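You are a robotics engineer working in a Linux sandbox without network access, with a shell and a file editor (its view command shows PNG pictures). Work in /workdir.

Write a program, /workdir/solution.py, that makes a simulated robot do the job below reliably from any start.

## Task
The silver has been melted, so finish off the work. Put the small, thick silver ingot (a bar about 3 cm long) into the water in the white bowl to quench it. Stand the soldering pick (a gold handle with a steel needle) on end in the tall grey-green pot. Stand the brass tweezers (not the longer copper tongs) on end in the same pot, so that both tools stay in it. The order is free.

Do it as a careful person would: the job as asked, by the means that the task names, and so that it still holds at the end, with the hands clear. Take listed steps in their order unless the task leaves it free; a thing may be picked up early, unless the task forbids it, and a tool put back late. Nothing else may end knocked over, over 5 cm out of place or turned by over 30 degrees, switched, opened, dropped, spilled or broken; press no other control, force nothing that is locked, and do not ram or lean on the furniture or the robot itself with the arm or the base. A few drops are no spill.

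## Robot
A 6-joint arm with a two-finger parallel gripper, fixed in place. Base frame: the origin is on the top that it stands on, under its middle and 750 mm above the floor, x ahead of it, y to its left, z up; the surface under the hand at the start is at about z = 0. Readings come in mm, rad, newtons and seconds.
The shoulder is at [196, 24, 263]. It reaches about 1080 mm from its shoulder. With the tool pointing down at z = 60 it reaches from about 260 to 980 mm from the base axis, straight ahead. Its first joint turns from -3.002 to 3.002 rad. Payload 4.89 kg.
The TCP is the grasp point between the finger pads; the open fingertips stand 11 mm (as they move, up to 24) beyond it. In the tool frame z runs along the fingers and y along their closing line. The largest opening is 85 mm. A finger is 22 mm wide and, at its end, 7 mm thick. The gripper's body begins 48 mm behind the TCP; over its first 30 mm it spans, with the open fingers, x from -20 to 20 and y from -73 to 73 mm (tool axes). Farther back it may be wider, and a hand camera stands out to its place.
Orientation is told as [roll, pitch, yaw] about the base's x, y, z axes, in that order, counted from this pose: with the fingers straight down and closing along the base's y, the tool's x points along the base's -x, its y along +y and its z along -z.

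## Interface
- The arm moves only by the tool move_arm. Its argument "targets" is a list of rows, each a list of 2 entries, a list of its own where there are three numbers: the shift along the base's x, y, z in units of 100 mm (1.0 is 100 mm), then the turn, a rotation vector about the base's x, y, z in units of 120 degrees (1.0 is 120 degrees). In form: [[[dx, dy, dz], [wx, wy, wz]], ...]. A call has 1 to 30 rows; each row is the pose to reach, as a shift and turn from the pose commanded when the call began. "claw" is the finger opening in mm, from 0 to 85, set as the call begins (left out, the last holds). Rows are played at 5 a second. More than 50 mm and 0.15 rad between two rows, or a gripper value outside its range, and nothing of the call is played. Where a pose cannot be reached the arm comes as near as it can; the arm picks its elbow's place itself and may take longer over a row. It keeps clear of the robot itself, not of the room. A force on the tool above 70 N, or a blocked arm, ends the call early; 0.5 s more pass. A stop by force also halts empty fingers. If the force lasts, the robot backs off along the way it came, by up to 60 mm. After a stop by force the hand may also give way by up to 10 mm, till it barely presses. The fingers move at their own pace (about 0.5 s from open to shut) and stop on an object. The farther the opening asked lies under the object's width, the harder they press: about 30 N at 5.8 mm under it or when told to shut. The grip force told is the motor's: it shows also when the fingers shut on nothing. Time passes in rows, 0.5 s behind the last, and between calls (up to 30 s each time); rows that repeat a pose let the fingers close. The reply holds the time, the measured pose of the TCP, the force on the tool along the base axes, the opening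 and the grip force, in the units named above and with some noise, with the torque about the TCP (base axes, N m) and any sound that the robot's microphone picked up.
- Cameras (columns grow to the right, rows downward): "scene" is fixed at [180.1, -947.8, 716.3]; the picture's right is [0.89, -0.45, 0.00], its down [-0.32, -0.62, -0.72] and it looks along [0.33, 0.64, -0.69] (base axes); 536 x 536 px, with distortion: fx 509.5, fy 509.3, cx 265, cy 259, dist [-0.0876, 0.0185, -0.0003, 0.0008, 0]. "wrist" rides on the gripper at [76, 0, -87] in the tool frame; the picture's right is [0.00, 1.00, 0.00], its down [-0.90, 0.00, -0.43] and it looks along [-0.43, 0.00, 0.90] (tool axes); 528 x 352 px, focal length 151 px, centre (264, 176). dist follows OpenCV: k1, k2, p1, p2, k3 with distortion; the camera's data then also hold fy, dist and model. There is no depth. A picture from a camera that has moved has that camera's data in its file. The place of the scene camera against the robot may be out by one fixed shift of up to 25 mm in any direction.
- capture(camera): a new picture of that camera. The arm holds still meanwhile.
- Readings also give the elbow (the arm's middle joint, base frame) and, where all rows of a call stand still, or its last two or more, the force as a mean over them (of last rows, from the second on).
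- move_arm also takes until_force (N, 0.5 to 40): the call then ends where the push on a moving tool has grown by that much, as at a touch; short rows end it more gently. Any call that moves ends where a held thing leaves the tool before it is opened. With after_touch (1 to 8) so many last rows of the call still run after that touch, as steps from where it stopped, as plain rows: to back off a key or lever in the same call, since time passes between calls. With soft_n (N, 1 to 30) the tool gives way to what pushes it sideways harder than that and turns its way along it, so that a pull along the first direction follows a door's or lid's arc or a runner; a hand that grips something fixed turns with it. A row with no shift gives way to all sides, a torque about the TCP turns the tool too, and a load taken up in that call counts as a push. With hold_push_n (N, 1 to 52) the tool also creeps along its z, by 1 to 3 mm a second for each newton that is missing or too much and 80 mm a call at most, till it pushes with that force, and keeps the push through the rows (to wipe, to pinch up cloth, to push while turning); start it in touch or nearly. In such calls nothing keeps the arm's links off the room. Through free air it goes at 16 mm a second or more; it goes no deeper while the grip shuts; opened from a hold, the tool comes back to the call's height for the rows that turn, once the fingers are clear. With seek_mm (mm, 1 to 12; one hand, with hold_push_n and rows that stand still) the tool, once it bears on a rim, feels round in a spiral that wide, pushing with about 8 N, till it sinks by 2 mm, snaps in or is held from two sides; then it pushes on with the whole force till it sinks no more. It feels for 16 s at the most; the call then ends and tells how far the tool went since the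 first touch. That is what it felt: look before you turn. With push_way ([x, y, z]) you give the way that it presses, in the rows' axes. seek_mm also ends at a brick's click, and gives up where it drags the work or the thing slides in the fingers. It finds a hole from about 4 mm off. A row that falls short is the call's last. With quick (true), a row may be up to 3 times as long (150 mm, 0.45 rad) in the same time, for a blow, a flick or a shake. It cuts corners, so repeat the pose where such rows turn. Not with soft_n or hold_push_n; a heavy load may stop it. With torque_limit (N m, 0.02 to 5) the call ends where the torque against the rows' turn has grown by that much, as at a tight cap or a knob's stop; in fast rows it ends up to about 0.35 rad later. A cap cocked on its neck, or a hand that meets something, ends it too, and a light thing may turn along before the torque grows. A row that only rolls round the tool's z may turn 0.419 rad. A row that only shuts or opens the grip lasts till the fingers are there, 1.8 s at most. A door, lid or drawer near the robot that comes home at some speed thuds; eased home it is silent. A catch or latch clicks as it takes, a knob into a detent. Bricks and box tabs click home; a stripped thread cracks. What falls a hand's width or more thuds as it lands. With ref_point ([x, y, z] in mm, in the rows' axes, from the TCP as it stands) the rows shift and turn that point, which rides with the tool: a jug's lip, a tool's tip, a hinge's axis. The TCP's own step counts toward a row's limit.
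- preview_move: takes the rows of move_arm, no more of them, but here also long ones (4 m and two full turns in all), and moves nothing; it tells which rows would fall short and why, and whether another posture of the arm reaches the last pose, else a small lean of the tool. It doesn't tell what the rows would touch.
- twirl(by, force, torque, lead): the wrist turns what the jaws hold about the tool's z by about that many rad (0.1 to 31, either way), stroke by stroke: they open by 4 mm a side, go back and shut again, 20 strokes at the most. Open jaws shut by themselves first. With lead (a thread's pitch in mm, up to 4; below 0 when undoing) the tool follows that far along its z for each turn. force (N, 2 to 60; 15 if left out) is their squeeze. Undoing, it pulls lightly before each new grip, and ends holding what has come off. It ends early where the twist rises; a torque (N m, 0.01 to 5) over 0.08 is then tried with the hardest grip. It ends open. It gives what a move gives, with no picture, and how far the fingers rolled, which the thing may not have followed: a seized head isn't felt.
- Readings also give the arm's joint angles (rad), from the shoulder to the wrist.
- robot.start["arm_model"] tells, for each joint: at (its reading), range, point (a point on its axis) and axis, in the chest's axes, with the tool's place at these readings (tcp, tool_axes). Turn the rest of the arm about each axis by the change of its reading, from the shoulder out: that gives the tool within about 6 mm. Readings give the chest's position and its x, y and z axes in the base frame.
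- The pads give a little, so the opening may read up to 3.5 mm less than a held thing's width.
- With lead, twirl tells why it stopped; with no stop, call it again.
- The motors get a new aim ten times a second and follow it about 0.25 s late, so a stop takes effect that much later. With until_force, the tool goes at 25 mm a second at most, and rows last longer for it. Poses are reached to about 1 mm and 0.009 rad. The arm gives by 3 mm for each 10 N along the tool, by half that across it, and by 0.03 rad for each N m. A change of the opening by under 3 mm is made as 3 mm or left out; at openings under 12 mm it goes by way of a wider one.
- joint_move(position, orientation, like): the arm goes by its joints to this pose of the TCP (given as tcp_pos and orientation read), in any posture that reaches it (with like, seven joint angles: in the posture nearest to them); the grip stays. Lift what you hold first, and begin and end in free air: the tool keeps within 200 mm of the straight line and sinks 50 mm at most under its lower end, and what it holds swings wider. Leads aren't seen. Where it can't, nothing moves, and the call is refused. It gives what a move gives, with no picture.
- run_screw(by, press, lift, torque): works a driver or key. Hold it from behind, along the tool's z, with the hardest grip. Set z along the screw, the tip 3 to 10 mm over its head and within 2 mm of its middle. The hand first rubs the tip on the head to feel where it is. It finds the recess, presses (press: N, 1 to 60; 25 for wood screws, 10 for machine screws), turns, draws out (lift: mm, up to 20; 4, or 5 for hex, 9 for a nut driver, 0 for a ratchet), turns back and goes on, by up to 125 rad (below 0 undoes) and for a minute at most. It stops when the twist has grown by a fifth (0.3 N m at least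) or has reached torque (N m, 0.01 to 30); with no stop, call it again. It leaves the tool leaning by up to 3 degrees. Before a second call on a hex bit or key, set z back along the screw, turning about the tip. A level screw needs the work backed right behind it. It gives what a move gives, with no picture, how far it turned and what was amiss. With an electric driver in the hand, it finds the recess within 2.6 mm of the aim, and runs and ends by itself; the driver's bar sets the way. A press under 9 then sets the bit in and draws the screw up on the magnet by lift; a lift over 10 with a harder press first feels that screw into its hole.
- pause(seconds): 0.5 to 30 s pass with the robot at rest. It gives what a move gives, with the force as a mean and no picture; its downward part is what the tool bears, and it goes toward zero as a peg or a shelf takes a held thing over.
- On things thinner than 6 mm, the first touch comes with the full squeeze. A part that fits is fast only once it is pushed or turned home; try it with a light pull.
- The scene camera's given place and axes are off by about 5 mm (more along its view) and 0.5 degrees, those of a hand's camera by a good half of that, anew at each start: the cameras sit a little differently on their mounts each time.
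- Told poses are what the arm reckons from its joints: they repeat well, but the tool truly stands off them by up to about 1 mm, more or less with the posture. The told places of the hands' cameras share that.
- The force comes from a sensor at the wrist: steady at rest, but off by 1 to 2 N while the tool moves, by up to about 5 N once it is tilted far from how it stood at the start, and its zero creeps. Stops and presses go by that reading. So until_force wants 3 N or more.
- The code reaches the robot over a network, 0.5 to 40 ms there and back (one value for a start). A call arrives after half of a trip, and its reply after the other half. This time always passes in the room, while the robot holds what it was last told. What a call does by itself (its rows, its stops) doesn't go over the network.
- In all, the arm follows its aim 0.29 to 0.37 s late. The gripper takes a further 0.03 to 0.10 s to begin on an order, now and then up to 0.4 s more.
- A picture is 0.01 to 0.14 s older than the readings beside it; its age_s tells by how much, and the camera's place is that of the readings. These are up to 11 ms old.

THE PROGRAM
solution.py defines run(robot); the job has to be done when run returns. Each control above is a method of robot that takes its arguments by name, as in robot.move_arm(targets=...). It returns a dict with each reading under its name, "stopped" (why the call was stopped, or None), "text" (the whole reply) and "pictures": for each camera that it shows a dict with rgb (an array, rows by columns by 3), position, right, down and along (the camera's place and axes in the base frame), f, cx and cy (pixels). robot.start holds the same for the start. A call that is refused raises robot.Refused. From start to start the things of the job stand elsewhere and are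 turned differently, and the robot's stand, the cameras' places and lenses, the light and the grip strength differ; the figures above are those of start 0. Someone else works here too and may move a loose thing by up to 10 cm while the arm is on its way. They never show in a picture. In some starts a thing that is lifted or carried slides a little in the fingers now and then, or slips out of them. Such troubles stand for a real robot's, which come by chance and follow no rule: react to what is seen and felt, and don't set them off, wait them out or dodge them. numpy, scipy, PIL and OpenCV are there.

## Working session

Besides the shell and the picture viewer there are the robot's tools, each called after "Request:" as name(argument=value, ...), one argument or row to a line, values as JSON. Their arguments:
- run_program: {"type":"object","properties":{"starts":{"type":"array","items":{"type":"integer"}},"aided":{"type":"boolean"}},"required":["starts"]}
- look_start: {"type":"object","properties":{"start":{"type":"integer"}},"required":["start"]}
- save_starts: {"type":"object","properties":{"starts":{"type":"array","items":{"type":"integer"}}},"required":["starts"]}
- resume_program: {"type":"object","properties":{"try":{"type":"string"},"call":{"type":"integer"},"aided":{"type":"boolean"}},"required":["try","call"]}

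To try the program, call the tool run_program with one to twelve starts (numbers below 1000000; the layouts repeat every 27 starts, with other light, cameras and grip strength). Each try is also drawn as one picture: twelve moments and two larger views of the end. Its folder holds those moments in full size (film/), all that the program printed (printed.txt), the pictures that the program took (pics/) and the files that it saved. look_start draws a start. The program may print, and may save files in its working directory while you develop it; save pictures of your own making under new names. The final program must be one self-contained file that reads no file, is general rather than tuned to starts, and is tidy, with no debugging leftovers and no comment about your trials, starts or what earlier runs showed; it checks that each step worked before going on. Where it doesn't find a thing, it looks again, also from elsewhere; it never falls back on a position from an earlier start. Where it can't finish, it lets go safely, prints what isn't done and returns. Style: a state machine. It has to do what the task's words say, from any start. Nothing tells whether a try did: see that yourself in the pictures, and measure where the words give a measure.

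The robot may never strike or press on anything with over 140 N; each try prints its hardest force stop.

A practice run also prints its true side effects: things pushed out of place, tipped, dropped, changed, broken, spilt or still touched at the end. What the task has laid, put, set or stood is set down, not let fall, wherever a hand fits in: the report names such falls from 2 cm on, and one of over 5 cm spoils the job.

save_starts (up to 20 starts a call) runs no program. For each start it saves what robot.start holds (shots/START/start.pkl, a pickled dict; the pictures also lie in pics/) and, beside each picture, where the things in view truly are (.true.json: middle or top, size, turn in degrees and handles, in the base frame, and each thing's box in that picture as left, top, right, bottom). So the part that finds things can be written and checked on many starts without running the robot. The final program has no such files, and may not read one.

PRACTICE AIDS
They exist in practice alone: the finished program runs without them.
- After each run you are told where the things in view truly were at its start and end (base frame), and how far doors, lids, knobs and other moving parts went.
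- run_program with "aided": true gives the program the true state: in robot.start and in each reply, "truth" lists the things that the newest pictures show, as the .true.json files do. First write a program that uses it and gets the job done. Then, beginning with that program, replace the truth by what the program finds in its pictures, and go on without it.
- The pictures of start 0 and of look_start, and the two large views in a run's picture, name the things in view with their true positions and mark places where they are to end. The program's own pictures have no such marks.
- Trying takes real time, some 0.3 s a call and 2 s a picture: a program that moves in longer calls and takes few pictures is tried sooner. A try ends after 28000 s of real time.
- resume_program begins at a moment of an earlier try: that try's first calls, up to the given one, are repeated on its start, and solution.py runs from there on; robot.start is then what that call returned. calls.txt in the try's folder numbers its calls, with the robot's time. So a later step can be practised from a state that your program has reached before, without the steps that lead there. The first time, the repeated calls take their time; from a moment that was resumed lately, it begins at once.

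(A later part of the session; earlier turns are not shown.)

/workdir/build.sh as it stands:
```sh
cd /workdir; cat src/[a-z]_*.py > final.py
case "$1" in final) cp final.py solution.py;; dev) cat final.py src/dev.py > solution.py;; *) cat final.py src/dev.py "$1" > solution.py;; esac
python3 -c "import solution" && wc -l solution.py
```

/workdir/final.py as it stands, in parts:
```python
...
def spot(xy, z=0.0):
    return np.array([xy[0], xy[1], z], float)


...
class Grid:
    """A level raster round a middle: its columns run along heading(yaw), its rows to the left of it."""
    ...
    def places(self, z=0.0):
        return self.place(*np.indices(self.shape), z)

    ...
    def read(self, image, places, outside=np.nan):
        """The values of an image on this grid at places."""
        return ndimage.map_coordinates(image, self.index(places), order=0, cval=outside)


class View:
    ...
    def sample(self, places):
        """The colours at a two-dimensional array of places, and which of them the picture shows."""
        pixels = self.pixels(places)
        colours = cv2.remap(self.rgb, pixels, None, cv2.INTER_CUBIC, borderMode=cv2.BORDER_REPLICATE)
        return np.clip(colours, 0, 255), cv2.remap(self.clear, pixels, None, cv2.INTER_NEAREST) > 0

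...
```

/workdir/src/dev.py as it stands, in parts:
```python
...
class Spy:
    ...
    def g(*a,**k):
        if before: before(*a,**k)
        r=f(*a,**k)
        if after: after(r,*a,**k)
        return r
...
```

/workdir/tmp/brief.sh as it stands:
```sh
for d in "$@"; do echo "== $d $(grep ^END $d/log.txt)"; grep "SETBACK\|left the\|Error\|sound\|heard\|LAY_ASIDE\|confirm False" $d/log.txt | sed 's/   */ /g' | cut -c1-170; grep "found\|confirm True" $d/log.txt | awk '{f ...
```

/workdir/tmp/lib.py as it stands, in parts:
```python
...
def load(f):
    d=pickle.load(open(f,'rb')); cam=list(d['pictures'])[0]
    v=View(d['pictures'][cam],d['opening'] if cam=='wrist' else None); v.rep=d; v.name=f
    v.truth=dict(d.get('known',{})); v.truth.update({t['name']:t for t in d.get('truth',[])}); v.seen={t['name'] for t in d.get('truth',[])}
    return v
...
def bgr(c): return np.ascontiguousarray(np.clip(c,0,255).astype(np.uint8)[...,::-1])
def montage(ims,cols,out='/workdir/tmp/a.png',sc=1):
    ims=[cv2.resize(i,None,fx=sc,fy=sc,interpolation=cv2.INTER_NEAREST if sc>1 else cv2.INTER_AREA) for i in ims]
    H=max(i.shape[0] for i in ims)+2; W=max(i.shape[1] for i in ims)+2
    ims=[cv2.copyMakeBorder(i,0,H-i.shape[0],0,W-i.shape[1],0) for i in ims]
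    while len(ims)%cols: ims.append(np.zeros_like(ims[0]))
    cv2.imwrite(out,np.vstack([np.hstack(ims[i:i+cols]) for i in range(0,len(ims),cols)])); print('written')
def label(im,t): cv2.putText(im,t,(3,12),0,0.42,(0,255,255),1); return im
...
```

View /workdir/tmp/a.png

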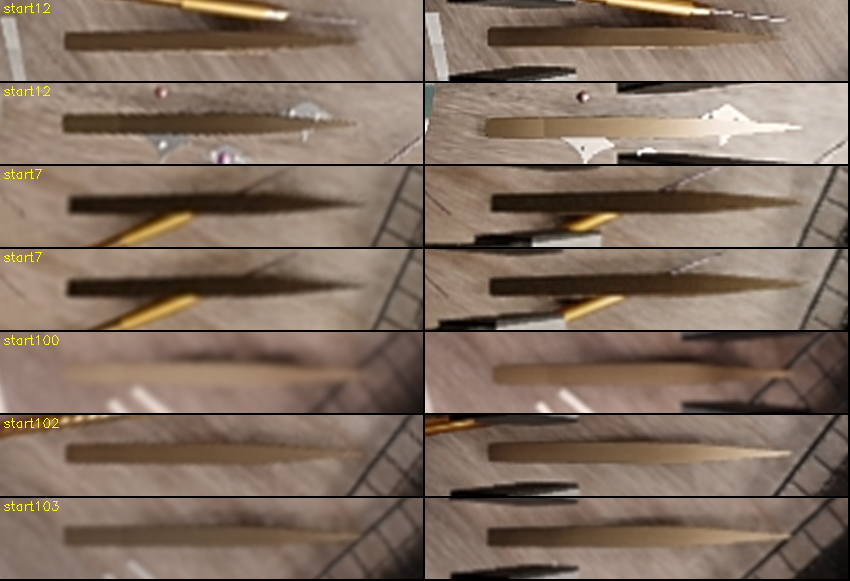

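```bash
cd /workdir && cat tmp/endview.py; cat tmp/lib.py | head -40; sed 's/   */ /g' runs/021_start125/log.txt | cut -c1-200
```

```text
exec(open('/workdir/tmp/lib.py').read())
ims=[]
for d in sys.argv[1:]:
    f=sorted(glob.glob(d+'/film/*.png')); 
    def last(tag): return sorted(glob.glob(d+f'/c*{tag}.pkl'),key=lambda f:int(os.path.basename(f)[1:].split('_')[0]))[-3]
    for tag,z,size in (('check_ingot',20,190),('check_pick',85,190)):
        v=load(last(tag)); g=Grid(spot(v.eye),0,size,size,1.2); ims.append(label(bgr(v.sample(g.places(z))[0])[::-1].copy(),d[9:]))
montage(ims,8)
import glob,pickle,sys,os,time
src=''.join(open(f).read() for f in sorted(glob.glob('/workdir/src/[a-z]_*.py')))
exec(compile(src,'src','exec'),globals())
def load(f):
    d=pickle.load(open(f,'rb')); cam=list(d['pictures'])[0]
    v=View(d['pictures'][cam],d['opening'] if cam=='wrist' else None); v.rep=d; v.name=f
    v.truth=dict(d.get('known',{})); v.truth.update({t['name']:t for t in d.get('truth',[])}); v.seen={t['name'] for t in d.get('truth',[])}
    return v
def u8(a,lo,hi): return np.clip((a-lo)/(hi-lo)*255,0,255).astype(np.uint8)
def grey(a,lo,hi): return cv2.cvtColor(u8(a,lo,hi),cv2.COLOR_GRAY2BGR)
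def heat(a,lo,hi):
    im=cv2.applyColorMap(u8(np.nan_to_num(a,nan=lo),lo,hi),cv2.COLORMAP_TURBO); im[~np.isfinite(a)]=0; return im
def bgr(c): return np.ascontiguousarray(np.clip(c,0,255).astype(np.uint8)[...,::-1])
def montage(ims,cols,out='/workdir/tmp/a.png',sc=1):
    ims=[cv2.resize(i,None,fx=sc,fy=sc,interpolation=cv2.INTER_NEAREST if sc>1 else cv2.INTER_AREA) for i in ims]
    H=max(i.shape[0] for i in ims)+2; W=max(i.shape[1] for i in ims)+2
    ims=[cv2.copyMakeBorder(i,0,H-i.shape[0],0,W-i.shape[1],0) for i in ims]
    while len(ims)%cols: ims.append(np.zeros_like(ims[0]))
    cv2.imwrite(out,np.vstack([np.hstack(ims[i:i+cols]) for i in range(0,len(ims),cols)])); print('written')
def label(im,t): cv2.putText(im,t,(3,12),0,0.42,(0,255,255),1); return im
def triple(f):
    n=int(os.path.basename(f)[1:].split('_')[0]); return [load(pk(os.path.dirname(f),n+k)) for k in range(3)]
def scan(f):
    c=f'/workdir/tmp/cache/{f.replace("/","_")}.npy'; vs=triple(f); s=Scan.__new__(Scan)
    if os.path.exists(c): s.views=vs; s.grid=Grid(vs[0].eye,0.0,900.,900.,2.0); s.heights=np.load(c)
    else: s.__init__(vs); np.save(c,s.heights.astype(np.float32))
    return s
def mtriple(f):
    vs=triple(f); m=load(pk(os.path.dirname(f),10)).rep['mounting']; return [v.remounted(m) for v in vs]
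def pk(d,n): return glob.glob(f'{d}/c{n:02d}_*')[0]
SURVEY silver ingot call 0 t 0.0 pic 0
 mount [ 2.4 2.28 1.62 -0.28 0.33 0.14] middle [ 383.34 -494.18 0. ]
FIND_VESSEL silver ingot call 25 t 31.0 pic 9
 found white bowl [ 552.55 -580.26 46. ] 0.76 err al -1.6 ac -3.1 z 23
FIND_THING silver ingot call 34 t 46.5 pic 12
 found silver ingot [ 428.41 -640.53 28.07] 0.88 err al -1.6 ac -0.5 z 2 turn -178.3
 stop 50 66.2 stopped in row 5: the force on the tool changed by as much as was aske [] [428.9, -641.5, 44.1] F [-0.9, 0.4, 0.9] op 24.7
 grip 0.0 -> 14.1 42.8 [ 428.7 -641.8 45.4]
 stop 56 75.8 stopped in row 6: the force on the tool changed by as much as was aske [] [468.1, -588.0, 25.0] F [-0.2, 0.0, 0.8] op 14.1
 grip 26.0 -> 25.8 0.1 [ 468.2 -587.8 25. ]
!! SETBACK TAKE a move was refused: 85.1 is not a number from 0 to 85 -> CHOOSE
FIND_THING silver ingot call 59 t 79.5 pic 15
 moved silver ingot [430.0, -640.0, 26.0] -> [469.0, -588.0, 6.0] 4.0 0
 found silver ingot [ 468.45 -588.19 12. ] 0.93 err al -0.6 ac -0.2 z 6 turn 179.5
TAKE silver ingot call 78 t 96.1 pic 21
!! SETBACK TAKE the hand has no room there -> CHOOSE
FIND_THING silver ingot call 78 t 96.1 pic 21
 found silver ingot [ 467.76 -587.63 12.05] 0.94 err al -1.2 ac 0.5 z 6 turn 179.5
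TAKE silver ingot call 88 t 107.9 pic 24
 plan {'along': 0.0, 'turn': 0, 'pitch': -15, 'cost': 0.7} clear 12
 confirm True [ 467.76 -587.63 12.05] 0.88 err al -1.2 ac 0.5 z 6 turn -178.8
 stop 100 125.0 stopped in row 7: the force on the tool changed by as much as was aske [] [467.5, -588.0, 26.3] F [-0.1, -0.4, 1.9] op 23.9
 grip 0.0 -> 14.1 42.7 [ 467.7 -588.4 27.4]
CARRY silver ingot call 103 t 129.2 pic 25
 plan {'yaw': -175, 'pitch': 0, 'offset': [0.0, 0.0, -0.0], 'cost': 0.0} clear 30
 inhand [ 0. 0. -5.] tilt 15 exp 0 op 14.1
 confirm True [ 553.55 -578.76 46. ] 0.69 err al -2.3 ac -1.4 z 23
SET_DOWN silver ingot call 109 t 133.6 pic 26
 stop 112 139.4 stopped in row 5: the force on the tool changed by as much as was aske [] [546.9, -579.9, 35.1] F [0.6, -0.1, 0.6] op 14.1
 foot at [ 553.79 -578.48 9.3 ]
 grip 25.1 -> 24.7 0.0 [ 546.9 -580. 35.9]
CHECK silver ingot call 115 t 143.6 pic 26
 moved silver ingot [553.0, -580.0, 79.0] -> [555.0, -580.0, 11.0] 4.0 0
LEAVE silver ingot call 125 t 150.8 pic 29
END [(True, 2), (True, 0), (True, 0)] t 154.1 calls 128 pics 29 cpu 35
```

```bash
cd /workdir && cat > tmp/endview.py <<'EOF'
exec(open('/workdir/tmp/lib.py').read())
ims=[]
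for d in sys.argv[1:]:
    def last(tag): return sorted(glob.glob(d+f'/c*{tag}.pkl'),key=lambda f:int(os.path.basename(f)[1:].split('_')[0]))[-3:]
    for tag,z,size in (('check_ingot',20,190),('check_pick',85,190)):
        if not last(tag): continue
        v=load(last(tag)[0]); g=Grid(spot(v.eye),0,size,size,1.2); ims.append(label(bgr(v.sample(g.places(z))[0])[::-1].copy(),d[9:]))
montage(ims,min(8,len(ims)))
EOF
python3 tmp/endview.py runs/021*; (echo "SEED,P_DROP,LOOKS=7,0.7,False"; cat tmp/sab1.py) > tmp/sab.py; cat tmp/sab.py; bash build.sh tmp/sab.py
```

```text
written
SEED,P_DROP,LOOKS=7,0.7,False

def sabotage(job,spy):
    import zlib
    rng=np.random.default_rng(zlib.crc32(spy.start['pictures']['scene']['rgb'].tobytes())+SEED)
    arm,sc=job.arm,job.scout
    # forced drops: once for each thing, at a random place of the carry
    plan={t.name:(int(rng.integers(0,4)),rng.uniform(0.1,1)) for t in (INGOT,TWEEZERS,PICK) if rng.random()<P_DROP}
    count={}
    real=spy.move_arm
    def move_arm(**k):
        h=sc.hold
        if h and h.thing.name in plan and 'until_force' not in k and 'claw' not in k:
            n=count[h.thing.name]=count.get(h.thing.name,-1)+1
            which,frac=plan[h.thing.name]
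            if n>=which or spy.tag.startswith('set_down'):
                del plan[h.thing.name]
                rows=k['targets'][:max(1,int(len(k['targets'])*frac))]
                real(targets=rows); z=[[[0,0,0],[0,0,0]]]
                real(targets=z*3,claw=h.width+10); rep=dict(real(targets=z*3,claw=0))
                rep['stopped']='stopped in row 1: the held thing left the tool'
                log('!! SETBACK (forced drop)',h.thing.name,rep['tcp_pos'],'op',rep['opening'])
                return rep
        return real(**k)
    spy.move_arm=move_arm
    if LOOKS:
        sd=job.set_down
        def set_down():
            h=sc.hold
            if h.thing is not INGOT:
                pot=sc.seen[POT]; over,ins=(job.placing.pose(h,pot,z).wound_like(arm.pose) for z in (112,70)); tag=spy.tag
                for name,shift in (('in',0),('out',46)):
                    by=shift*heading(over.yaw)
                    if shift and sc.obstacles(pot.place,without=POT).clearance([ins.shifted(by)],sc.body(h.width))<12: continue
                    arm.move(over.shifted(by)); hit=arm.play(arm.pose.way_to(ins.shifted(by),10.),until_force=4.0)
                    if not hit:
                        spy.tag=name+'_'+h.thing.name.split()[1]; sc.look(); pickle.dump(pot.place,open(f'pot{spy.n-1}.pkl','wb'))
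                    arm.move(over.shifted(by))
                spy.tag=tag
            return sd()
        job.set_down=set_down
1573 solution.py
```

View /workdir/tmp/a.png

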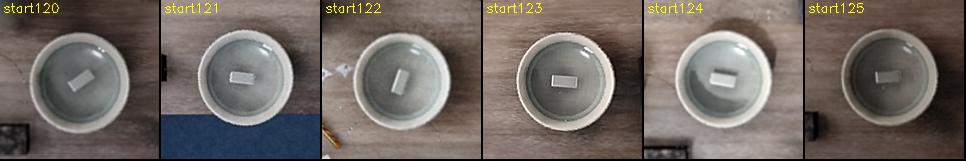

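Request:
run_program(
  starts=[130,131,132,133,134,135],
  aided=true,
)

```text
start 130: the program ran to its end; ended at 381 s after 285 calls; force stops 0; side effects: none; picture: runs/022_start130/film.png
truly, at the start (base frame, mm): silver ingot middle [480.0, -640.0, 26.0], turned 0.0 degrees; quench bowl middle [631.0, -549.0, 23.0], turned 116.0 degrees; soldering pick middle [323.0, -516.0, 4.0], turned 133.0 degrees; brush pot middle [486.0, -511.0, 43.0], turned 8.0 degrees; brass tweezers middle [279.0, -510.0, 5.0], turned 136.0 degrees; third hand swivel middle [229.0, -340.0, 68.0], turned to 0.0 degrees (shut -80.0, open 80.0); third hand arm middle [199.0, -360.0, 69.0], turned to 0.0 degrees (shut -25.0, open 50.0); third hand jaw middle [161.0, -370.0, 76.0], turned to -0.0 degrees (shut 0.0, open 10.0); lilac case lid middle [403.0, -222.0, 72.0], turned to -0.0 degrees (shut 0.0, open 105.0); third hand stand middle [228.0, -340.0, 31.0], turned 0.0 degrees; steel heat shield middle [255.0, -239.0, 35.0], turned 0.0 degrees; silver star plate middle [324.0, -464.0, 0.0], turned 0.0 degrees; torch igniter button middle [575.0, -365.0, 147.0], slid to -0.0 (shut 0.0, open 5.0); lilac case middle [403.0, -222.0, 34.0], turned 0.0 degrees; brass tweezers arm middle [273.0, -511.0, 5.0], turned to -0.0 degrees (shut 0.0, open 4.0); silver star plate middle [356.0, -486.0, 0.0], turned 0.0 degrees
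truly, at the end (base frame, mm): quench bowl middle [631.0, -549.0, 23.0], turned 116.0 degrees; soldering pick middle [494.0, -529.0, 82.0], turned -34.0 degrees; brush pot middle [486.0, -511.0, 43.0], turned 8.0 degrees; brass tweezers middle [494.0, -515.0, 63.0], turned 132.0 degrees; torch igniter button middle [574.0, -365.0, 147.0], slid to -0.0 (shut 0.0, open 5.0); torch gas knob middle [599.0, -365.0, 125.0], turned to 0.0 degrees (shut 0.0, open 120.0); brass tweezers arm middle [489.0, -516.0, 60.0], turned to -0.0 degrees (shut 0.0, open 4.0); butane blowtorch middle [558.0, -365.0, 72.0], turned 1.0 degrees; thin silver offcut middle [414.0, -503.0, 0.0], turned 0.0 degrees; short silver wire middle [399.0, -517.0, 0.0], turned 0.0 degrees; silver star plate middle [385.0, -480.0, 0.0], turned 0.0 degrees; charcoal block middle [480.0, -640.0, 10.0], turned 0.0 degrees; silver star plate middle [356.0, -486.0, 0.0], turned 0.0 degrees; narrow silver ring middle [680.0, -435.0, 7.0], turned 0.0 degrees; wide silver ring middle [680.0, -390.0, 10.0], turned 0.0 degrees; fourth silver bezel strip bend middle [359.0, -592.0, 2.0], turned to 0.0 degrees (shut 0.0, open 80.0)
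truly, parts that move: third hand swivel turns from -80 (shut) to 80 (open) degrees: 0 at the start, 0 to 0 on the way, 0 at the end; third hand arm turns from -25 (shut) to 50 (open) degrees: 0 at the start, 0 to 0 on the way, 0 at the end; third hand jaw turns from 0 (shut) to 10 (open) degrees: -0 at the start, -0 to -0 on the way, -0 at the end; lilac case lid turns from 0 (shut) to 105 (open) degrees: -0 at the start, -0 to -0 on the way, -0 at the end; torch igniter button slides from 0 (shut) to 5 (open) mm: -0 at the start, -0 to -0 on the way, -0 at the end; brass tweezers arm turns from 0 (shut) to 4 (open) degrees: -0 at the start, -0 to 1.8 on the way, -0 at the end; torch gas knob turns from 0 (shut) to 120 (open) degrees: 0 at the start, 0 to 0 on the way, 0 at the end; fourth silver bezel strip bend turns from 0 (shut) to 80 (open) degrees: 0 at the start, 0 to 0 on the way, 0 at the end

start 131: the program ran to its end; ended at 1919 s after 1197 calls; force stops 1, the hardest at 70 N; side effects: none; picture: runs/022_start131/film.png
truly, at the start (base frame, mm): silver ingot middle [480.0, -640.0, 26.0], turned 0.0 degrees; quench bowl middle [611.0, -584.0, 23.0], turned -17.0 degrees; soldering pick middle [323.0, -516.0, 4.0], turned 133.0 degrees; brush pot middle [445.0, -524.0, 43.0], turned -35.0 degrees; brass tweezers middle [279.0, -510.0, 5.0], turned 136.0 degrees; third hand jaw middle [161.0, -370.0, 76.0], turned to -0.0 degrees (shut 0.0, open 10.0); third hand arm middle [199.0, -360.0, 69.0], turned to 0.0 degrees (shut -25.0, open 50.0); soldering block middle [44.0, -542.0, 36.0], turned 21.0 degrees; third hand swivel middle [229.0, -340.0, 68.0], turned to 0.0 degrees (shut -80.0, open 80.0); brass tweezers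 arm middle [273.0, -511.0, 5.0], turned to -0.0 degrees (shut 0.0, open 4.0); long silver offcut middle [269.0, -570.0, 0.0], turned 0.0 degrees; soldering board middle [34.0, -499.0, 22.0], turned 0.0 degrees; silver star plate middle [324.0, -464.0, 0.0], turned 0.0 degrees; wire rack middle [23.0, -507.0, 7.0], turned 0.0 degrees; silver star plate middle [356.0, -486.0, 0.0], turned 0.0 degrees; clear pot middle [-43.0, -618.0, 39.0], turned 0.0 degrees
truly, at the end (base frame, mm): quench bowl middle [611.0, -584.0, 23.0], turned -17.0 degrees; soldering pick middle [428.0, -512.0, 84.0], turned 142.0 degrees; brush pot middle [445.0, -525.0, 43.0], turned -35.0 degrees; brass tweezers middle [293.0, -499.0, 2.0], turned 133.0 degrees; torch igniter button middle [575.0, -365.0, 147.0], slid to -0.0 (shut 0.0, open 5.0); silver star plate middle [385.0, -480.0, 0.0], turned 0.0 degrees; silver star plate middle [356.0, -486.0, 0.0], turned 0.0 degrees; charcoal block middle [480.0, -640.0, 10.0], turned 0.0 degrees; brass tweezers arm middle [290.0, -496.0, 6.0], turned to -0.0 degrees (shut 0.0, open 4.0); silver star plate middle [324.0, -464.0, 0.0], turned 0.0 degrees; torch gas knob middle [600.0, -365.0, 125.0], turned to 0.0 degrees (shut 0.0, open 120.0); long silver offcut middle [269.0, -570.0, 0.0], turned 0.0 degrees; butane blowtorch middle [559.0, -365.0, 72.0], turned 0.0 degrees; third hand swivel middle [229.0, -340.0, 68.0], turned to 0.0 degrees (shut -80.0, open 80.0); third hand arm middle [199.0, -360.0, 69.0], turned to 0.0 degrees (shut -25.0, open 50.0); third hand jaw middle [161.0, -370.0, 76.0], turned to -0.0 degrees (shut 0.0, open 10.0)
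truly, parts that move: third hand jaw turns from 0 (shut) to 10 (open) degrees: -0 at the start, -0 to -0 on the way, -0 at the end; third hand arm turns from -25 (shut) to 50 (open) degrees: 0 at the start, 0 to 0 on the way, 0 at the end; third hand swivel turns from -80 (shut) to 80 (open) degrees: 0 at the start, 0 to 0 on the way, 0 at the end; brass tweezers arm turns from 0 (shut) to 4 (open) degrees: -0 at the start, -0 to 3.6 on the way, -0 at the end; torch igniter button slides from 0 (shut) to 5 (open) mm: -0 at the start, -0 to -0 on the way, -0 at the end; torch gas knob turns from 0 (shut) to 120 (open) degrees: 0 at the start, 0 to 0 on the way, 0 at the end; lilac case lid turns from 0 (shut) to 105 (open) degrees: -0 at the start, -0 to -0 on the way, -0 at the end; first silver bezel strip bend turns from 0 (shut) to 80 (open) degrees: 0 at the start, 0 to 0 on the way, 0 at the end
Not done: the brass tweezers into the grey-green pot (the brass tweezers wasn't where it had been seen).

start 132: the program ran to its end; ended at 273 s after 209 calls; force stops 0; side effects: none; picture: runs/022_start132/film.png
truly, at the start (base frame, mm): silver ingot middle [480.0, -640.0, 26.0], turned 0.0 degrees; quench bowl middle [607.0, -637.0, 23.0], turned -179.0 degrees; soldering pick middle [323.0, -516.0, 4.0], turned 133.0 degrees; brush pot middle [510.0, -461.0, 43.0], turned 21.0 degrees; brass tweezers middle [279.0, -510.0, 5.0], turned 136.0 degrees; soldering block middle [44.0, -542.0, 36.0], turned 21.0 degrees; steel stake middle [-85.0, -612.0, 55.0], turned 0.0 degrees; soldering board middle [35.0, -499.0, 22.0], turned 0.0 degrees; third hand jaw middle [161.0, -370.0, 76.0], turned to -0.0 degrees (shut 0.0, open 10.0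); clear pot middle [-43.0, -618.0, 39.0], turned 0.0 degrees; wire rack middle [23.0, -507.0, 7.0], turned 0.0 degrees; third hand arm middle [199.0, -360.0, 69.0], turned to 0.0 degrees (shut -25.0, open 50.0); third hand swivel middle [229.0, -340.0, 68.0], turned to 0.0 degrees (shut -80.0, open 80.0); flux dish middle [0.0, -270.0, 10.0], turned 0.0 degrees; copper tongs middle [-239.0, -555.0, 6.0], turned 90.0 degrees; copper tongs arm middle [-254.0, -549.0, 6.0], turned to -0.0 degrees (shut 0.0, open 9.0)
truly, at the end (base frame, mm): quench bowl middle [607.0, -637.0, 23.0], turned -179.0 degrees; soldering pick middle [524.0, -473.0, 80.0], turned -15.0 degrees; brush pot middle [510.0, -461.0, 43.0], turned 21.0 degrees; brass tweezers middle [523.0, -463.0, 64.0], turned 159.0 degrees; torch igniter button middle [575.0, -365.0, 147.0], slid to -0.0 (shut 0.0, open 5.0); torch gas knob middle [600.0, -365.0, 125.0], turned to 0.0 degrees (shut 0.0, open 120.0); brass tweezers arm middle [517.0, -461.0, 62.0], turned to 0.2 degrees (shut 0.0, open 4.0); butane blowtorch middle [559.0, -365.0, 72.0], turned 0.0 degrees; wide silver ring middle [680.0, -390.0, 10.0], turned 0.0 degrees; narrow silver ring middle [680.0, -435.0, 7.0], turned 0.0 degrees; silver star plate middle [385.0, -480.0, 0.0], turned 0.0 degrees; blackened silver ring middle [712.0, -440.0, 8.0], turned 0.0 degrees; lilac case lid middle [403.0, -222.0, 72.0], turned to -0.0 degrees (shut 0.0, open 105.0); silver star plate middle [356.0, -486.0, 0.0], turned 0.0 degrees; felt tray middle [730.0, -410.0, 6.0], turned 0.0 degrees; charcoal block middle [480.0, -640.0, 10.0], turned 0.0 degrees
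truly, parts that move: third hand jaw turns from 0 (shut) to 10 (open) degrees: -0 at the start, -0 to -0 on the way, -0 at the end; third hand arm turns from -25 (shut) to 50 (open) degrees: 0 at the start, 0 to 0 on the way, 0 at the end; third hand swivel turns from -80 (shut) to 80 (open) degrees: 0 at the start, 0 to 0 on the way, 0 at the end; copper tongs arm turns from 0 (shut) to 9 (open) degrees: -0 at the start, -0 to -0 on the way, -0 at the end; torch igniter button slides from 0 (shut) to 5 (open) mm: -0 at the start, -0 to -0 on the way, -0 at the end; torch gas knob turns from 0 (shut) to 120 (open) degrees: 0 at the start, 0 to 0 on the way, 0 at the end; lilac case lid turns from 0 (shut) to 105 (open) degrees: -0 at the start, -0 to -0 on the way, -0 at the end; fourth silver bezel strip bend turns from 0 (shut) to 80 (open) degrees: 0 at the start, 0 to 0 on the way, 0 at the end

start 133: the program ran to its end; ended at 283 s after 212 calls; force stops 0; side effects: none; picture: runs/022_start133/film.png
truly, at the start (base frame, mm): silver ingot middle [480.0, -640.0, 26.0], turned 0.0 degrees; quench bowl middle [652.0, -565.0, 23.0], turned -45.0 degrees; soldering pick middle [323.0, -516.0, 4.0], turned 133.0 degrees; brush pot middle [389.0, -349.0, 43.0], turned 86.0 degrees; brass tweezers middle [279.0, -510.0, 5.0], turned 136.0 degrees; third hand swivel middle [229.0, -340.0, 68.0], turned to 0.0 degrees (shut -80.0, open 80.0); third hand arm middle [199.0, -360.0, 69.0], turned to 0.0 degrees (shut -25.0, open 50.0); third hand jaw middle [161.0, -370.0, 76.0], turned to -0.0 degrees (shut 0.0, open 10.0); third hand stand middle [228.0, -340.0, 31.0], turned 0.0 degrees; silver star plate middle [324.0, -464.0,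 0.0], turned 0.0 degrees; lilac case lid middle [403.0, -222.0, 72.0], turned to -0.0 degrees (shut 0.0, open 105.0); brass tweezers arm middle [273.0, -511.0, 5.0], turned to -0.0 degrees (shut 0.0, open 4.0); silver star plate middle [356.0, -486.0, 0.0], turned 0.0 degrees; torch igniter button middle [575.0, -365.0, 147.0], slid to -0.0 (shut 0.0, open 5.0); silver star plate middle [385.0, -480.0, 0.0], turned 0.0 degrees; steel heat shield middle [255.0, -239.0, 35.0], turned 0.0 degrees
truly, at the end (base frame, mm): quench bowl middle [652.0, -565.0, 23.0], turned -46.0 degrees; soldering pick middle [408.0, -354.0, 83.0], turned 8.0 degrees; brush pot middle [389.0, -349.0, 43.0], turned 86.0 degrees; brass tweezers middle [397.0, -346.0, 63.0], turned 179.0 degrees; lilac case lid middle [403.0, -222.0, 72.0], turned to -0.0 degrees (shut 0.0, open 105.0); torch igniter button middle [575.0, -365.0, 147.0], slid to -0.0 (shut 0.0, open 5.0); torch gas knob middle [600.0, -365.0, 125.0], turned to 0.0 degrees (shut 0.0, open 120.0); lilac case middle [403.0, -222.0, 34.0], turned 0.0 degrees; third hand swivel middle [229.0, -340.0, 68.0], turned to 0.0 degrees (shut -80.0, open 80.0); butane blowtorch middle [559.0, -365.0, 72.0], turned 0.0 degrees; steel heat shield middle [255.0, -239.0, 35.0], turned 0.0 degrees; third hand arm middle [199.0, -360.0, 69.0], turned to 0.0 degrees (shut -25.0, open 50.0); third hand stand middle [228.0, -340.0, 31.0], turned 0.0 degrees; third hand jaw middle [161.0, -370.0, 76.0], turned to -0.0 degrees (shut 0.0, open 10.0); silver star plate middle [324.0, -464.0, 0.0], turned 0.0 degrees; silver star plate middle [385.0, -480.0, 0.0], turned 0.0 degrees
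truly, parts that move: third hand swivel turns from -80 (shut) to 80 (open) degrees: 0 at the start, 0 to 0 on the way, 0 at the end; third hand arm turns from -25 (shut) to 50 (open) degrees: 0 at the start, 0 to 0 on the way, 0 at the end; third hand jaw turns from 0 (shut) to 10 (open) degrees: -0 at the start, -0 to -0 on the way, -0 at the end; lilac case lid turns from 0 (shut) to 105 (open) degrees: -0 at the start, -0 to -0 on the way, -0 at the end; brass tweezers arm turns from 0 (shut) to 4 (open) degrees: -0 at the start, -0 to 3.2 on the way, -0 at the end; torch igniter button slides from 0 (shut) to 5 (open) mm: -0 at the start, -0 to -0 on the way, -0 at the end; torch gas knob turns from 0 (shut) to 120 (open) degrees: 0 at the start, 0 to 0 on the way, 0 at the end; first long silver wire bend turns from 0 (shut) to 80 (open) degrees: -0 at the start, -0 to -0 on the way, -0 at the end

start 134: the program ran to its end; ended at 344 s after 267 calls; force stops 0; side effects: none; picture: runs/022_start134/film.png
truly, at the start (base frame, mm): silver ingot middle [480.0, -640.0, 26.0], turned 0.0 degrees; quench bowl middle [631.0, -546.0, 23.0], turned -160.0 degrees; soldering pick middle [323.0, -516.0, 4.0], turned 133.0 degrees; brush pot middle [372.0, -392.0, 43.0], turned 57.0 degrees; brass tweezers middle [279.0, -510.0, 5.0], turned 136.0 degrees; third hand swivel middle [229.0, -340.0, 68.0], turned to 0.0 degrees (shut -80.0, open 80.0); third hand arm middle [199.0, -360.0, 69.0], turned to 0.0 degrees (shut -25.0, open 50.0); third hand jaw middle [161.0, -370.0, 76.0], turned to -0.0 degrees (shut 0.0, open 10.0); lilac case lid middle [403.0, -222.0, 72.0], turned to -0.0 degrees (shut 0.0, open 105.0); torch igniter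 button middle [575.0, -365.0, 147.0], slid to -0.0 (shut 0.0, open 5.0); steel heat shield middle [255.0, -239.0, 35.0], turned 0.0 degrees; third hand stand middle [228.0, -340.0, 31.0], turned 0.0 degrees; lilac case middle [403.0, -222.0, 34.0], turned 0.0 degrees; torch gas knob middle [600.0, -365.0, 125.0], turned to 0.0 degrees (shut 0.0, open 120.0); silver star plate middle [324.0, -464.0, 0.0], turned 0.0 degrees; silver star plate middle [356.0, -486.0, 0.0], turned 0.0 degrees
truly, at the end (base frame, mm): quench bowl middle [631.0, -546.0, 23.0], turned -160.0 degrees; soldering pick middle [391.0, -393.0, 83.0], turned 18.0 degrees; brush pot middle [372.0, -392.0, 43.0], turned 57.0 degrees; brass tweezers middle [379.0, -391.0, 63.0], turned -165.0 degrees; brass tweezers arm middle [377.0, -387.0, 60.0], turned to -0.0 degrees (shut 0.0, open 4.0); torch igniter button middle [575.0, -365.0, 147.0], slid to -0.0 (shut 0.0, open 5.0); lilac case lid middle [403.0, -222.0, 72.0], turned to -0.0 degrees (shut 0.0, open 105.0); third hand swivel middle [229.0, -340.0, 68.0], turned to 0.0 degrees (shut -80.0, open 80.0); torch gas knob middle [600.0, -365.0, 125.0], turned to 0.0 degrees (shut 0.0, open 120.0); third hand arm middle [199.0, -360.0, 69.0], turned to 0.0 degrees (shut -25.0, open 50.0); lilac case middle [403.0, -222.0, 34.0], turned 0.0 degrees; butane blowtorch middle [559.0, -365.0, 72.0], turned 0.0 degrees; steel heat shield middle [255.0, -239.0, 35.0], turned 0.0 degrees; third hand jaw middle [161.0, -370.0, 76.0], turned to -0.0 degrees (shut 0.0, open 10.0); silver star plate middle [324.0, -464.0, 0.0], turned 0.0 degrees; silver star plate middle [385.0, -480.0, 0.0], turned 0.0 degrees
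truly, parts that move: third hand swivel turns from -80 (shut) to 80 (open) degrees: 0 at the start, 0 to 0 on the way, 0 at the end; third hand arm turns from -25 (shut) to 50 (open) degrees: 0 at the start, 0 to 0 on the way, 0 at the end; third hand jaw turns from 0 (shut) to 10 (open) degrees: -0 at the start, -0 to -0 on the way, -0 at the end; lilac case lid turns from 0 (shut) to 105 (open) degrees: -0 at the start, -0 to -0 on the way, -0 at the end; torch igniter button slides from 0 (shut) to 5 (open) mm: -0 at the start, -0 to -0 on the way, -0 at the end; torch gas knob turns from 0 (shut) to 120 (open) degrees: 0 at the start, 0 to 0 on the way, 0 at the end; fourth silver bezel strip bend turns from 0 (shut) to 80 (open) degrees: 0 at the start, 0 to 0 on the way, 0 at the end; third silver bezel strip bend turns from 0 (shut) to 80 (open) degrees: 0 at the start, 0 to 0 on the way, 0 at the end

start 135: the program ran to its end; ended at 388 s after 283 calls; force stops 0; side effects: ingot was dropped, not set down; silver ingot was let fall 5 cm into its place; picture: runs/022_start135/film.png
truly, at the start (base frame, mm): silver ingot middle [530.0, -640.0, 26.0], turned 0.0 degrees; quench bowl middle [682.0, -551.0, 23.0], turned -72.0 degrees; soldering pick middle [373.0, -516.0, 4.0], turned 133.0 degrees; brush pot middle [548.0, -465.0, 43.0], turned -98.0 degrees; brass tweezers middle [329.0, -510.0, 5.0], turned 136.0 degrees; lilac case lid middle [453.0, -222.0, 72.0], turned to -0.0 degrees (shut 0.0, open 105.0); lilac case middle [453.0, -222.0, 34.0], turned 0.0 degrees; torch igniter button middle [625.0, -365.0, 147.0], slid to -0.0 (shut 0.0, open 5.0); steel heat shield middle [305.0, -239.0, 35.0], turned 0.0 degrees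; torch gas knob middle [650.0, -365.0, 125.0], turned to 0.0 degrees (shut 0.0, open 120.0); butane can middle [750.0, -180.0, 83.0], turned 0.0 degrees; third hand swivel middle [279.0, -340.0, 68.0], turned to 0.0 degrees (shut -80.0, open 80.0)
truly, at the end (base frame, mm): quench bowl middle [682.0, -551.0, 23.0], turned -72.0 degrees; soldering pick middle [531.0, -454.0, 84.0], turned 147.0 degrees; brush pot middle [548.0, -465.0, 43.0], turned -98.0 degrees; brass tweezers middle [531.0, -471.0, 69.0], turned 160.0 degrees; brass tweezers arm middle [534.0, -469.0, 73.0], turned to -0.0 degrees (shut 0.0, open 4.0); torch igniter button middle [625.0, -365.0, 147.0], slid to -0.0 (shut 0.0, open 5.0); torch gas knob middle [650.0, -365.0, 125.0], turned to 0.0 degrees (shut 0.0, open 120.0); butane blowtorch middle [609.0, -365.0, 72.0], turned 0.0 degrees; silver star plate middle [435.0, -480.0, 0.0], turned 0.0 degrees; charcoal block middle [530.0, -640.0, 10.0], turned 0.0 degrees; silver star plate middle [406.0, -486.0, 0.0], turned 0.0 degrees; fourth silver bezel strip bend middle [409.0, -592.0, 2.0], turned to 0.0 degrees (shut 0.0, open 80.0); silver star plate middle [374.0, -464.0, 0.0], turned 0.0 degrees; third silver bezel strip bend middle [396.0, -598.0, 1.0], turned to 0.0 degrees (shut 0.0, open 80.0); second silver bezel strip bend middle [380.0, -605.0, 0.0], turned to 0.0 degrees (shut 0.0, open 80.0); first silver bezel strip bend middle [364.0, -614.0, 0.0], turned to 0.0 degrees (shut 0.0, open 80.0)
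truly, parts that move: lilac case lid turns from 0 (shut) to 105 (open) degrees: -0 at the start, -0 to -0 on the way, -0 at the end; torch igniter button slides from 0 (shut) to 5 (open) mm: -0 at the start, -0 to -0 on the way, -0 at the end; torch gas knob turns from 0 (shut) to 120 (open) degrees: 0 at the start, 0 to 0 on the way, 0 at the end; third hand swivel turns from -80 (shut) to 80 (open) degrees: 0 at the start, 0 to 0 on the way, 0 at the end; fourth silver bezel strip bend turns from 0 (shut) to 80 (open) degrees: 0 at the start, 0 to 0 on the way, 0 at the end; third silver bezel strip bend turns from 0 (shut) to 80 (open) degrees: 0 at the start, 0 to 0 on the way, 0 at the end; second silver bezel strip bend turns from 0 (shut) to 80 (open) degrees: 0 at the start, 0 to 0 on the way, 0 at the end; first silver bezel strip bend turns from 0 (shut) to 80 (open) degrees: 0 at the start, 0 to 0 on the way, 0 at the end
```

```bash
cd /workdir && bash tmp/brief.sh runs/022_start13[02345]; echo; sed 's/   */ /g' runs/022_start131/log.txt | cut -c1-190 | sed -n 1,150p
```

```text
== runs/022_start130 END [(True, 1), (True, 0), (True, 3)] t 381.3 calls 285 pics 56 cpu 79
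!! SETBACK (forced drop) silver ingot [479.5, -639.4, 74.6] op 0.0
!! SETBACK TAKE it slipped out of the fingers -> CHOOSE
 stop 192 259.0 ['heard: thud'] [488.9, -495.0, 219.3] F [0.0, -0.1, 0.2] op 17.6
!! SETBACK (forced drop) soldering pick [488.9, -495.0, 219.3] op 0.0
!! SETBACK CARRY it slipped out of the fingers -> CHECK
LAY_ASIDE soldering pick call 222 t 293.1 pic 47
 confirm True [ 482.17 -509.25 85. ] 0.6 err al -3.6 ac 2.3 z 42
   clear 30 30 30 30 30 30 9 13 11 30 9
== runs/022_start132 END [(True, 0), (True, 1), (True, 1)] t 273.0 calls 209 pics 43 cpu 78
 stop 117 159.2 ['heard: thud'] [506.3, -457.8, 233.1] F [-0.2, 0.2, 0.4] op 12.9
!! SETBACK (forced drop) brass tweezers [506.3, -457.8, 233.1] op 0.0
!! SETBACK CARRY it slipped out of the fingers -> CHECK
!! SETBACK (forced drop) soldering pick [306.2, -497.4, 84.6] op 0.0
!! SETBACK CARRY it slipped out of the fingers -> CHOOSE
 confirm True [ 604.74 -636.63 46. ] 0.61 err al 2.3 ac -0.4 z 23
 confirm True [ 506.24 -459.13 85. ] 0.6 err al -2.8 ac 3.1 z 42
   clear 30 23 30 29 30 9 30 10
== runs/022_start133 END [(True, 1), (True, 0), (True, 0)] t 283.5 calls 212 pics 45 cpu 63
!! SETBACK (forced drop) silver ingot [481.3, -638.8, 85.7] op 0.0
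!! SETBACK CARRY it slipped out of the fingers -> CHOOSE
   clear 30 30 30 30 30 26 30 9
== runs/022_start134 END [(True, 1), (True, 1), (True, 1)] t 343.6 calls 267 pics 53 cpu 75
!! SETBACK (forced drop) silver ingot [476.7, -640.7, 85.5] op 0.0
!! SETBACK CARRY it slipped out of the fingers -> CHOOSE
!! SETBACK (forced drop) brass tweezers [318.9, -526.4, 101.0] op 0.0
!! SETBACK CARRY it slipped out of the fingers -> CHOOSE
!! SETBACK (forced drop) soldering pick [303.6, -498.7, 37.3] op 0.0
!! SETBACK TAKE it slipped out of the fingers -> CHOOSE
 confirm True [ 368.64 -391.38 85. ] 0.6 err al -1.3 ac 3.2 z 42
   clear 24 30 12 28 30 30 30 30 27 30 10
== runs/022_start135 END [(True, 1), (True, 2), (True, 1)] t 388.2 calls 283 pics 59 cpu 101
!! SETBACK (forced drop) silver ingot [678.7, -551.2, 98.0] op 0.0
!! SETBACK CARRY it slipped out of the fingers -> CHECK
!! SETBACK (forced drop) brass tweezers [362.6, -542.9, 37.3] op 0.0
!! SETBACK TAKE it slipped out of the fingers -> CHOOSE
!! SETBACK TAKE the fingers didn't shut on the brass tweezers -> CHOOSE
!! SETBACK (forced drop) soldering pick [416.3, -560.0, 55.0] op 0.0
!! SETBACK TAKE it slipped out of the fingers -> CHOOSE
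 found brass tweezers [ 316.53 -499.9 5. ] 0.71 err al 16.0 ac 1.4 z 0 turn -0.8
   clear 30 27 30 30 20 5 30 30 29 8

SURVEY silver ingot call 0 t 0.0 pic 0
 mount [ 2.6 -0.83 0.67 0.12 -0.11 -0.03] middle [ 459.14 -540.89 0. ]
FIND_VESSEL silver ingot call 25 t 33.0 pic 9
 found white bowl [ 608.19 -585.13 46. ] 0.74 err al -2.4 ac -1.9 z 23
FIND_THING silver ingot call 34 t 49.6 pic 12
 found silver ingot [ 478.56 -640.72 29.22] 0.85 err al -1.4 ac -0.7 z 3 turn -178.3
TAKE silver ingot call 44 t 59.4 pic 15
 plan {'along': 0.0, 'turn': 0, 'pitch': 0, 'cost': 0.0} clear 25
 confirm True [ 477.16 -640.76 29.22] 0.83 err al -2.8 ac -0.8 z 3 turn 180.0
 stop 53 69.8 stopped in row 5: the force on the tool changed by as much as was aske [] [477.1, -641.4, 44.1] F [0.5, -0.2, 1.0] op 24.1
 grip 0.0 -> 14.0 34.3 [ 477.2 -641.3 45.2]
CARRY silver ingot call 56 t 73.9 pic 16
 plan {'yaw': -180, 'pitch': 0, 'offset': [0.0, 0.0, -0.0], 'cost': 0.0} clear 30
!! SETBACK (forced drop) silver ingot [477.0, -641.0, 84.7] op 0.0
!! SETBACK CARRY it slipped out of the fingers -> CHOOSE
FIND_THING silver ingot call 61 t 78.0 pic 16
 found silver ingot [ 478.97 -641.14 29.27] 0.84 err al -1.0 ac -1.1 z 3 turn -178.3
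TAKE silver ingot call 71 t 86.9 pic 19
 plan {'along': 0.0, 'turn': 0, 'pitch': 0, 'cost': 0.0} clear 26
 confirm True [ 476.87 -641.21 29.27] 0.84 err al -3.1 ac -1.2 z 3 turn 180.0
 stop 80 99.2 stopped in row 6: the force on the tool changed by as much as was aske [] [476.9, -642.4, 44.2] F [-0.7, -0.4, 0.7] op 24.1
 grip 0.0 -> 14.0 34.9 [ 477.4 -641.3 45.4]
CARRY silver ingot call 83 t 103.4 pic 20
 plan {'yaw': -180, 'pitch': 0, 'offset': [0.0, -0.0, -0.0], 'cost': 0.0} clear 30
 inhand [ 3. -0. -6.] tilt 0 exp 0 op 14.0
 confirm True [ 610.19 -583.63 46. ] 0.67 err al -0.9 ac 0.1 z 23
SET_DOWN silver ingot call 89 t 107.6 pic 21
 stop 92 113.9 stopped in row 7: the force on the tool changed by as much as was aske [] [611.6, -584.0, 29.9] F [-0.5, -0.7, 0.3] op 14.0
 foot at [ 611. -583.91 5.06]
 grip 25.0 -> 24.8 0.1 [ 611.2 -584.3 30.8]
CHECK silver ingot call 95 t 118.2 pic 21
 moved silver ingot [611.0, -585.0, 78.0] -> [613.0, -584.0, 11.0] 0.0 0
FIND_VESSEL brass tweezers call 105 t 125.4 pic 24
 found grey-green pot [ 443.19 -524.63 85. ] 0.8 err al -1.1 ac -1.6 z 42
FIND_THING brass tweezers call 115 t 133.9 pic 27
 found brass tweezers [ 277.28 -510.42 5. ] 0.76 err al 0.9 ac 1.5 z 0 turn -0.8
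TAKE brass tweezers call 125 t 148.7 pic 30
 plan {'along': -47.0, 'turn': 180, 'pitch': 35, 'cost': 0.0} clear 19
 confirm True [ 279.76 -510.91 5. ] 0.61 err al -1.2 ac 0.1 z 0 turn -1.5
 stop 134 164.8 stopped in row 6: the force on the tool changed by as much as was aske [] [315.8, -548.0, 26.2] F [1.0, 0.5, 0.1] op 20.4
 grip 0.0 -> 2.3 29.1 [ 316. -547.9 27.2]
!! SETBACK (forced drop) brass tweezers [315.9, -547.9, 41.9] op 0.0
!! SETBACK TAKE it slipped out of the fingers -> CHOOSE
FIND_THING brass tweezers call 139 t 171.3 pic 31
 moved brass tweezers [279.0, -510.0, 5.0] -> [287.0, -503.0, 2.0] 133.0 90
 found brass tweezers [ 285.77 -502.87 5. ] 0.65 err al 0.9 ac 0.8 z 3 turn -0.3
TAKE brass tweezers call 149 t 180.4 pic 34
 plan {'along': -47.0, 'turn': 180, 'pitch': 25, 'cost': 0.3} clear 18
 confirm True [ 287.27 -502.44 5. ] 0.66 err al 0.2 ac -0.6 z 3 turn -1.0
 stop 159 193.9 stopped in row 3: the force on the tool changed by as much as was aske [] [318.9, -537.9, 33.5] F [0.3, -0.7, 0.4] op 20.0
 grip 0.0 -> 0.0 28.0 [ 318.6 -537.9 34.5]
 grip 20.0 -> 20.0 0.0 [ 318.6 -537.9 34.5]
!! SETBACK TAKE the fingers didn't shut on the brass tweezers -> CHOOSE
FIND_THING soldering pick call 162 t 198.2 pic 35
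 found soldering pick [ 324.48 -516.95 4. ] 0.75 err al -1.7 ac -0.4 z 0 turn -0.3
TAKE soldering pick call 172 t 209.9 pic 38
 plan {'along': -60, 'turn': 0, 'pitch': 40, 'cost': 4.8, 'to_shift': True} clear 19
 confirm False [ 324.48 -516.95 4. ] 0.75 err al -1.7 ac -0.4 z 0 turn -0.3
!! SETBACK TAKE the soldering pick wasn't where it had been seen -> CHOOSE
FIND_THING soldering pick call 180 t 222.2 pic 39
 found soldering pick [ 323.49 -516.9 4. ] 0.75 err al -1.0 ac 0.3 z 0 turn -0.3
TAKE soldering pick call 190 t 231.7 pic 42
 plan {'along': -60, 'turn': 0, 'pitch': 40, 'cost': 4.8, 'to_shift': True} clear 19
 confirm False [ 323.49 -516.9 4. ] 0.75 err al -1.0 ac 0.3 z 0 turn -0.3
 stop 200 246.9 stopped in row 6: the force on the tool changed by as much as was aske [] [359.5, -555.6, 25.8] F [-0.3, -2.1, 1.8] op 19.6
 grip 0.0 -> 7.5 34.6 [ 359.4 -555.7 26.8]
LAY_ASIDE soldering pick call 203 t 250.9 pic 43
 plan {'cost': 4.3} [ 324. -600. 5.] clear 17
 stop 208 255.1 ['heard: thud'] [359.4, -555.9, 84.7] F [-0.6, -1.0, 0.1] op 17.6
!! SETBACK (forced drop) soldering pick [359.4, -555.9, 84.7] op 0.0
!! SETBACK LAY_ASIDE it slipped out of the fingers -> CHECK
CHECK soldering pick call 209 t 256.5 pic 43
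FIND_THING brass tweezers call 218 t 263.3 pic 46
 found brass tweezers [ 285.67 -502.44 5. ] 0.65 err al 1.3 ac 0.6 z 3 turn -0.3
TAKE brass tweezers call 257 t 327.9 pic 58
 plan {'along': -47.0, 'turn': 180, 'pitch': 25, 'cost': 0.3} clear 18
 confirm True [ 287.17 -502.01 5. ] 0.63 err al 0.6 ac -0.8 z 3 turn -1.0
 stop 267 351.8 stopped in row 3: the force on the tool changed by as much as was aske [] [318.7, -536.9, 33.7] F [0.6, -0.9, 0.6] op 20.0
 grip 0.0 -> 0.0 27.6 [ 318.7 -537. 34.8]
 grip 20.0 -> 20.0 0.1 [ 318.6 -537. 34.9]
!! SETBACK TAKE the fingers didn't shut on the brass tweezers -> CHOOSE
FIND_THING brass tweezers call 270 t 356.0 pic 59
 found brass tweezers [ 286.03 -502.46 5. ] 0.66 err al 1.1 ac 0.3 z 3 turn -0.3
TAKE brass tweezers call 330 t 467.5 pic 77
 plan {'along': -20, 'turn': 0, 'pitch': 0, 'cost': 3.5, 'to_shift': True} clear 30
 confirm True [ 286.5 -502.98 5. ] 0.57 err al 0.4 ac 0.3 z 3 turn -1.0
 stop 342 494.9 stopped in row 3: the force on the tool changed by as much as was aske [] [299.8, -518.1, 30.8] F [0.0, 0.0, 0.5] op 20.0
 grip 0.0 -> 0.0 27.7 [ 299.8 -518. 31.7]
 grip 20.0 -> 20.0 0.1 [ 299.7 -518. 31.7]
!! SETBACK TAKE the fingers didn't shut on the brass tweezers -> CHOOSE
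FIND_THING soldering pick call 345 t 499.2 pic 78
 found soldering pick [ 324.37 -517.86 4. ] 0.76 err al -1.6 ac 1.0 z 0 turn -0.3
TAKE soldering pick call 355 t 508.2 pic 81
 plan {'along': -60, 'turn': 0, 'pitch': 20, 'cost': 4.5, 'to_shift': True} clear 8
 confirm False [ 324.37 -517.86 4. ] 0.76 err al -1.6 ac 1.0 z 0 turn -0.3
!! SETBACK TAKE the soldering pick wasn't where it had been seen -> CHOOSE
FIND_THING brass tweezers call 362 t 517.5 pic 82
 preview would fall short: row 5, 6, 7, 8 (row 5: the arm would meet the robot's body; short by 78.0 mm and 0.0 rad; no
 preview would fall short: row 5, 6, 7, 8 (row 5: the arm would meet the robot's body; short by 47.0 mm and 0.052 rad; 
 found brass tweezers [ 107.57 -505.09 35. ] 0.56 err al 120.8 ac 132.7 z 33 turn -21.1
TAKE brass tweezers call 504 t 779.1 pic 124
 plan {'along': 20, 'turn': 180, 'pitch': 0, 'cost': 4.2, 'to_shift': True} clear 16
 confirm False [ 107.57 -505.09 35. ] 0.56 err al 120.8 ac 132.7 z 33 turn -21.1
!! SETBACK TAKE the brass tweezers wasn't where it had been seen -> CHOOSE
FIND_THING brass tweezers call 513 t 799.5 pic 125
 found brass tweezers [ 108.72 -503.17 35. ] 0.55 err al 121.5 ac 130.5 z 33 turn -21.1
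TAKE brass tweezers call 563 t 888.8 pic 140
 plan {'along': -20, 'turn': 180, 'pitch': 0, 'cost': 3.5, 'to_shift': True} clear 13
 confirm False [ 108.72 -503.17 35. ] 0.55 err al 121.5 ac 130.5 z 33 turn -21.1
 stop 572 911.4 stopped in row 5: the force on the tool changed by as much as was aske [] [116.0, -521.7, 66.6] F [0.4, -0.7, 1.6] op 20.4
 grip 0.0 -> 0.0 25.6 [ 116.2 -521.4 67.7]
 grip 20.0 -> 20.0 0.0 [ 116.2 -521.5 67.6]
!! SETBACK TAKE the fingers didn't shut on the brass tweezers -> CHOOSE
FIND_THING soldering pick call 575 t 915.6 pic 141
 found soldering pick [ 325.38 -517.81 4. ] 0.75 err al -2.3 ac 0.2 z 0 turn -0.3
TAKE soldering pick call 585 t 924.2 pic 144
 plan {'along': 22.0, 'turn': 0, 'pitch': 35, 'cost': 0.0} clear 30
 confirm True [ 322.97 -516.22 4. ] 0.73 err al 0.5 ac 0.9 z 0 turn -0.3
 stop 595 941.7 stopped in row 4: the force on the tool changed by as much as was aske [] [305.3, -496.9, 29.7] F [-0.3, -2.4, 2.4] op 20.4
 grip 0.0 -> 0.0 25.2 [ 305.2 -496.9 33.2]
 grip 20.0 -> 20.0 0.0 [ 305.1 -497. 33.5]
!! SETBACK TAKE the fingers didn't shut on the soldering pick -> CHOOSE
FIND_THING soldering pick call 598 t 946.6 pic 145
 moved brass tweezers [287.0, -503.0, 2.0] -> [292.0, -499.0, 2.0] 133.0 90
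 found soldering pick [ 322.88 -518.74 4. ] 0.68 err al -1.2 ac 1.3 z 0 turn 0.4
TAKE soldering pick call 668 t 1039.6 pic 166
 plan {'along': 22.0, 'turn': 0, 'pitch': 35, 'cost': 0.0} clear 30
 confirm True [ 322.88 -518.74 4. ] 0.72 err al -1.2 ac 1.3 z 0 turn -0.3
 stop 677 1060.9 stopped in row 4: the force on the tool changed by as much as was aske [] [304.9, -498.7, 29.9] F [0.4, -1.8, 2.9] op 20.4
 grip 0.0 -> 0.0 25.0 [ 304.6 -498.7 33.2]
 grip 20.0 -> 20.0 0.0 [ 305.6 -498.9 31.2]
!! SETBACK TAKE the fingers didn't shut on the soldering pick -> CHOOSE
FIND_THING brass tweezers call 680 t 1065.6 pic 167
 preview would fall short: row 5, 6 (row 5: the arm would meet the robot's body; short by 16.0 mm and 0.087 rad; anothe
 moved soldering pick [323.0, -516.0, 4.0] -> [326.0, -515.0, 4.0] 132.0 39
 found brass tweezers [ 48.74 -597.33 35. ] 0.57 err al 94.7 ac 245.7 z 33 turn 67.5
TAKE brass tweezers call 731 t 1151.6 pic 182
!! SETBACK TAKE the hand has no room there -> CHOOSE
FIND_THING brass tweezers call 731 t 1151.6 pic 182
 found brass tweezers [ 59.06 -594.17 35. ] 0.53 err al 89.9 ac 236.0 z 33 turn -111.1
TAKE brass tweezers call 771 t 1237.2 pic 194
 plan {'along': -60, 'turn': 0, 'pitch': 20, 'cost': 4.5, 'to_shift': True} clear 5
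 confirm True [ 58.54 -592.87 35. ] 0.44 err al 91.2 ac 235.5 z 33 turn -112.5
 stop 779 1258.7 stopped in row 5: the force on the tool changed by as much as was aske [] [2.2, -613.7, 69.2] F [0.0, -1.7, 0.7] op 19.6
 grip 0.0 -> 0.0 28.3 [ 2.5 -613.7 70. ]
 grip 20.0 -> 20.0 0.1 [ 2.5 -613.7 70. ]
!! SETBACK TAKE the fingers didn't shut on the brass tweezers -> CHOOSE
FIND_THING soldering pick call 782 t 1262.9 pic 195
 preview would fall short: row 5 (row 5: the arm would meet the robot's body; short by 29.0 mm and 0.0 rad; another pos
 preview would fall short: row 2, 3, 4, 5, 6, 7, 8 (row 2: the arm would meet the robot's body; short by 19.0 mm and 0.
```

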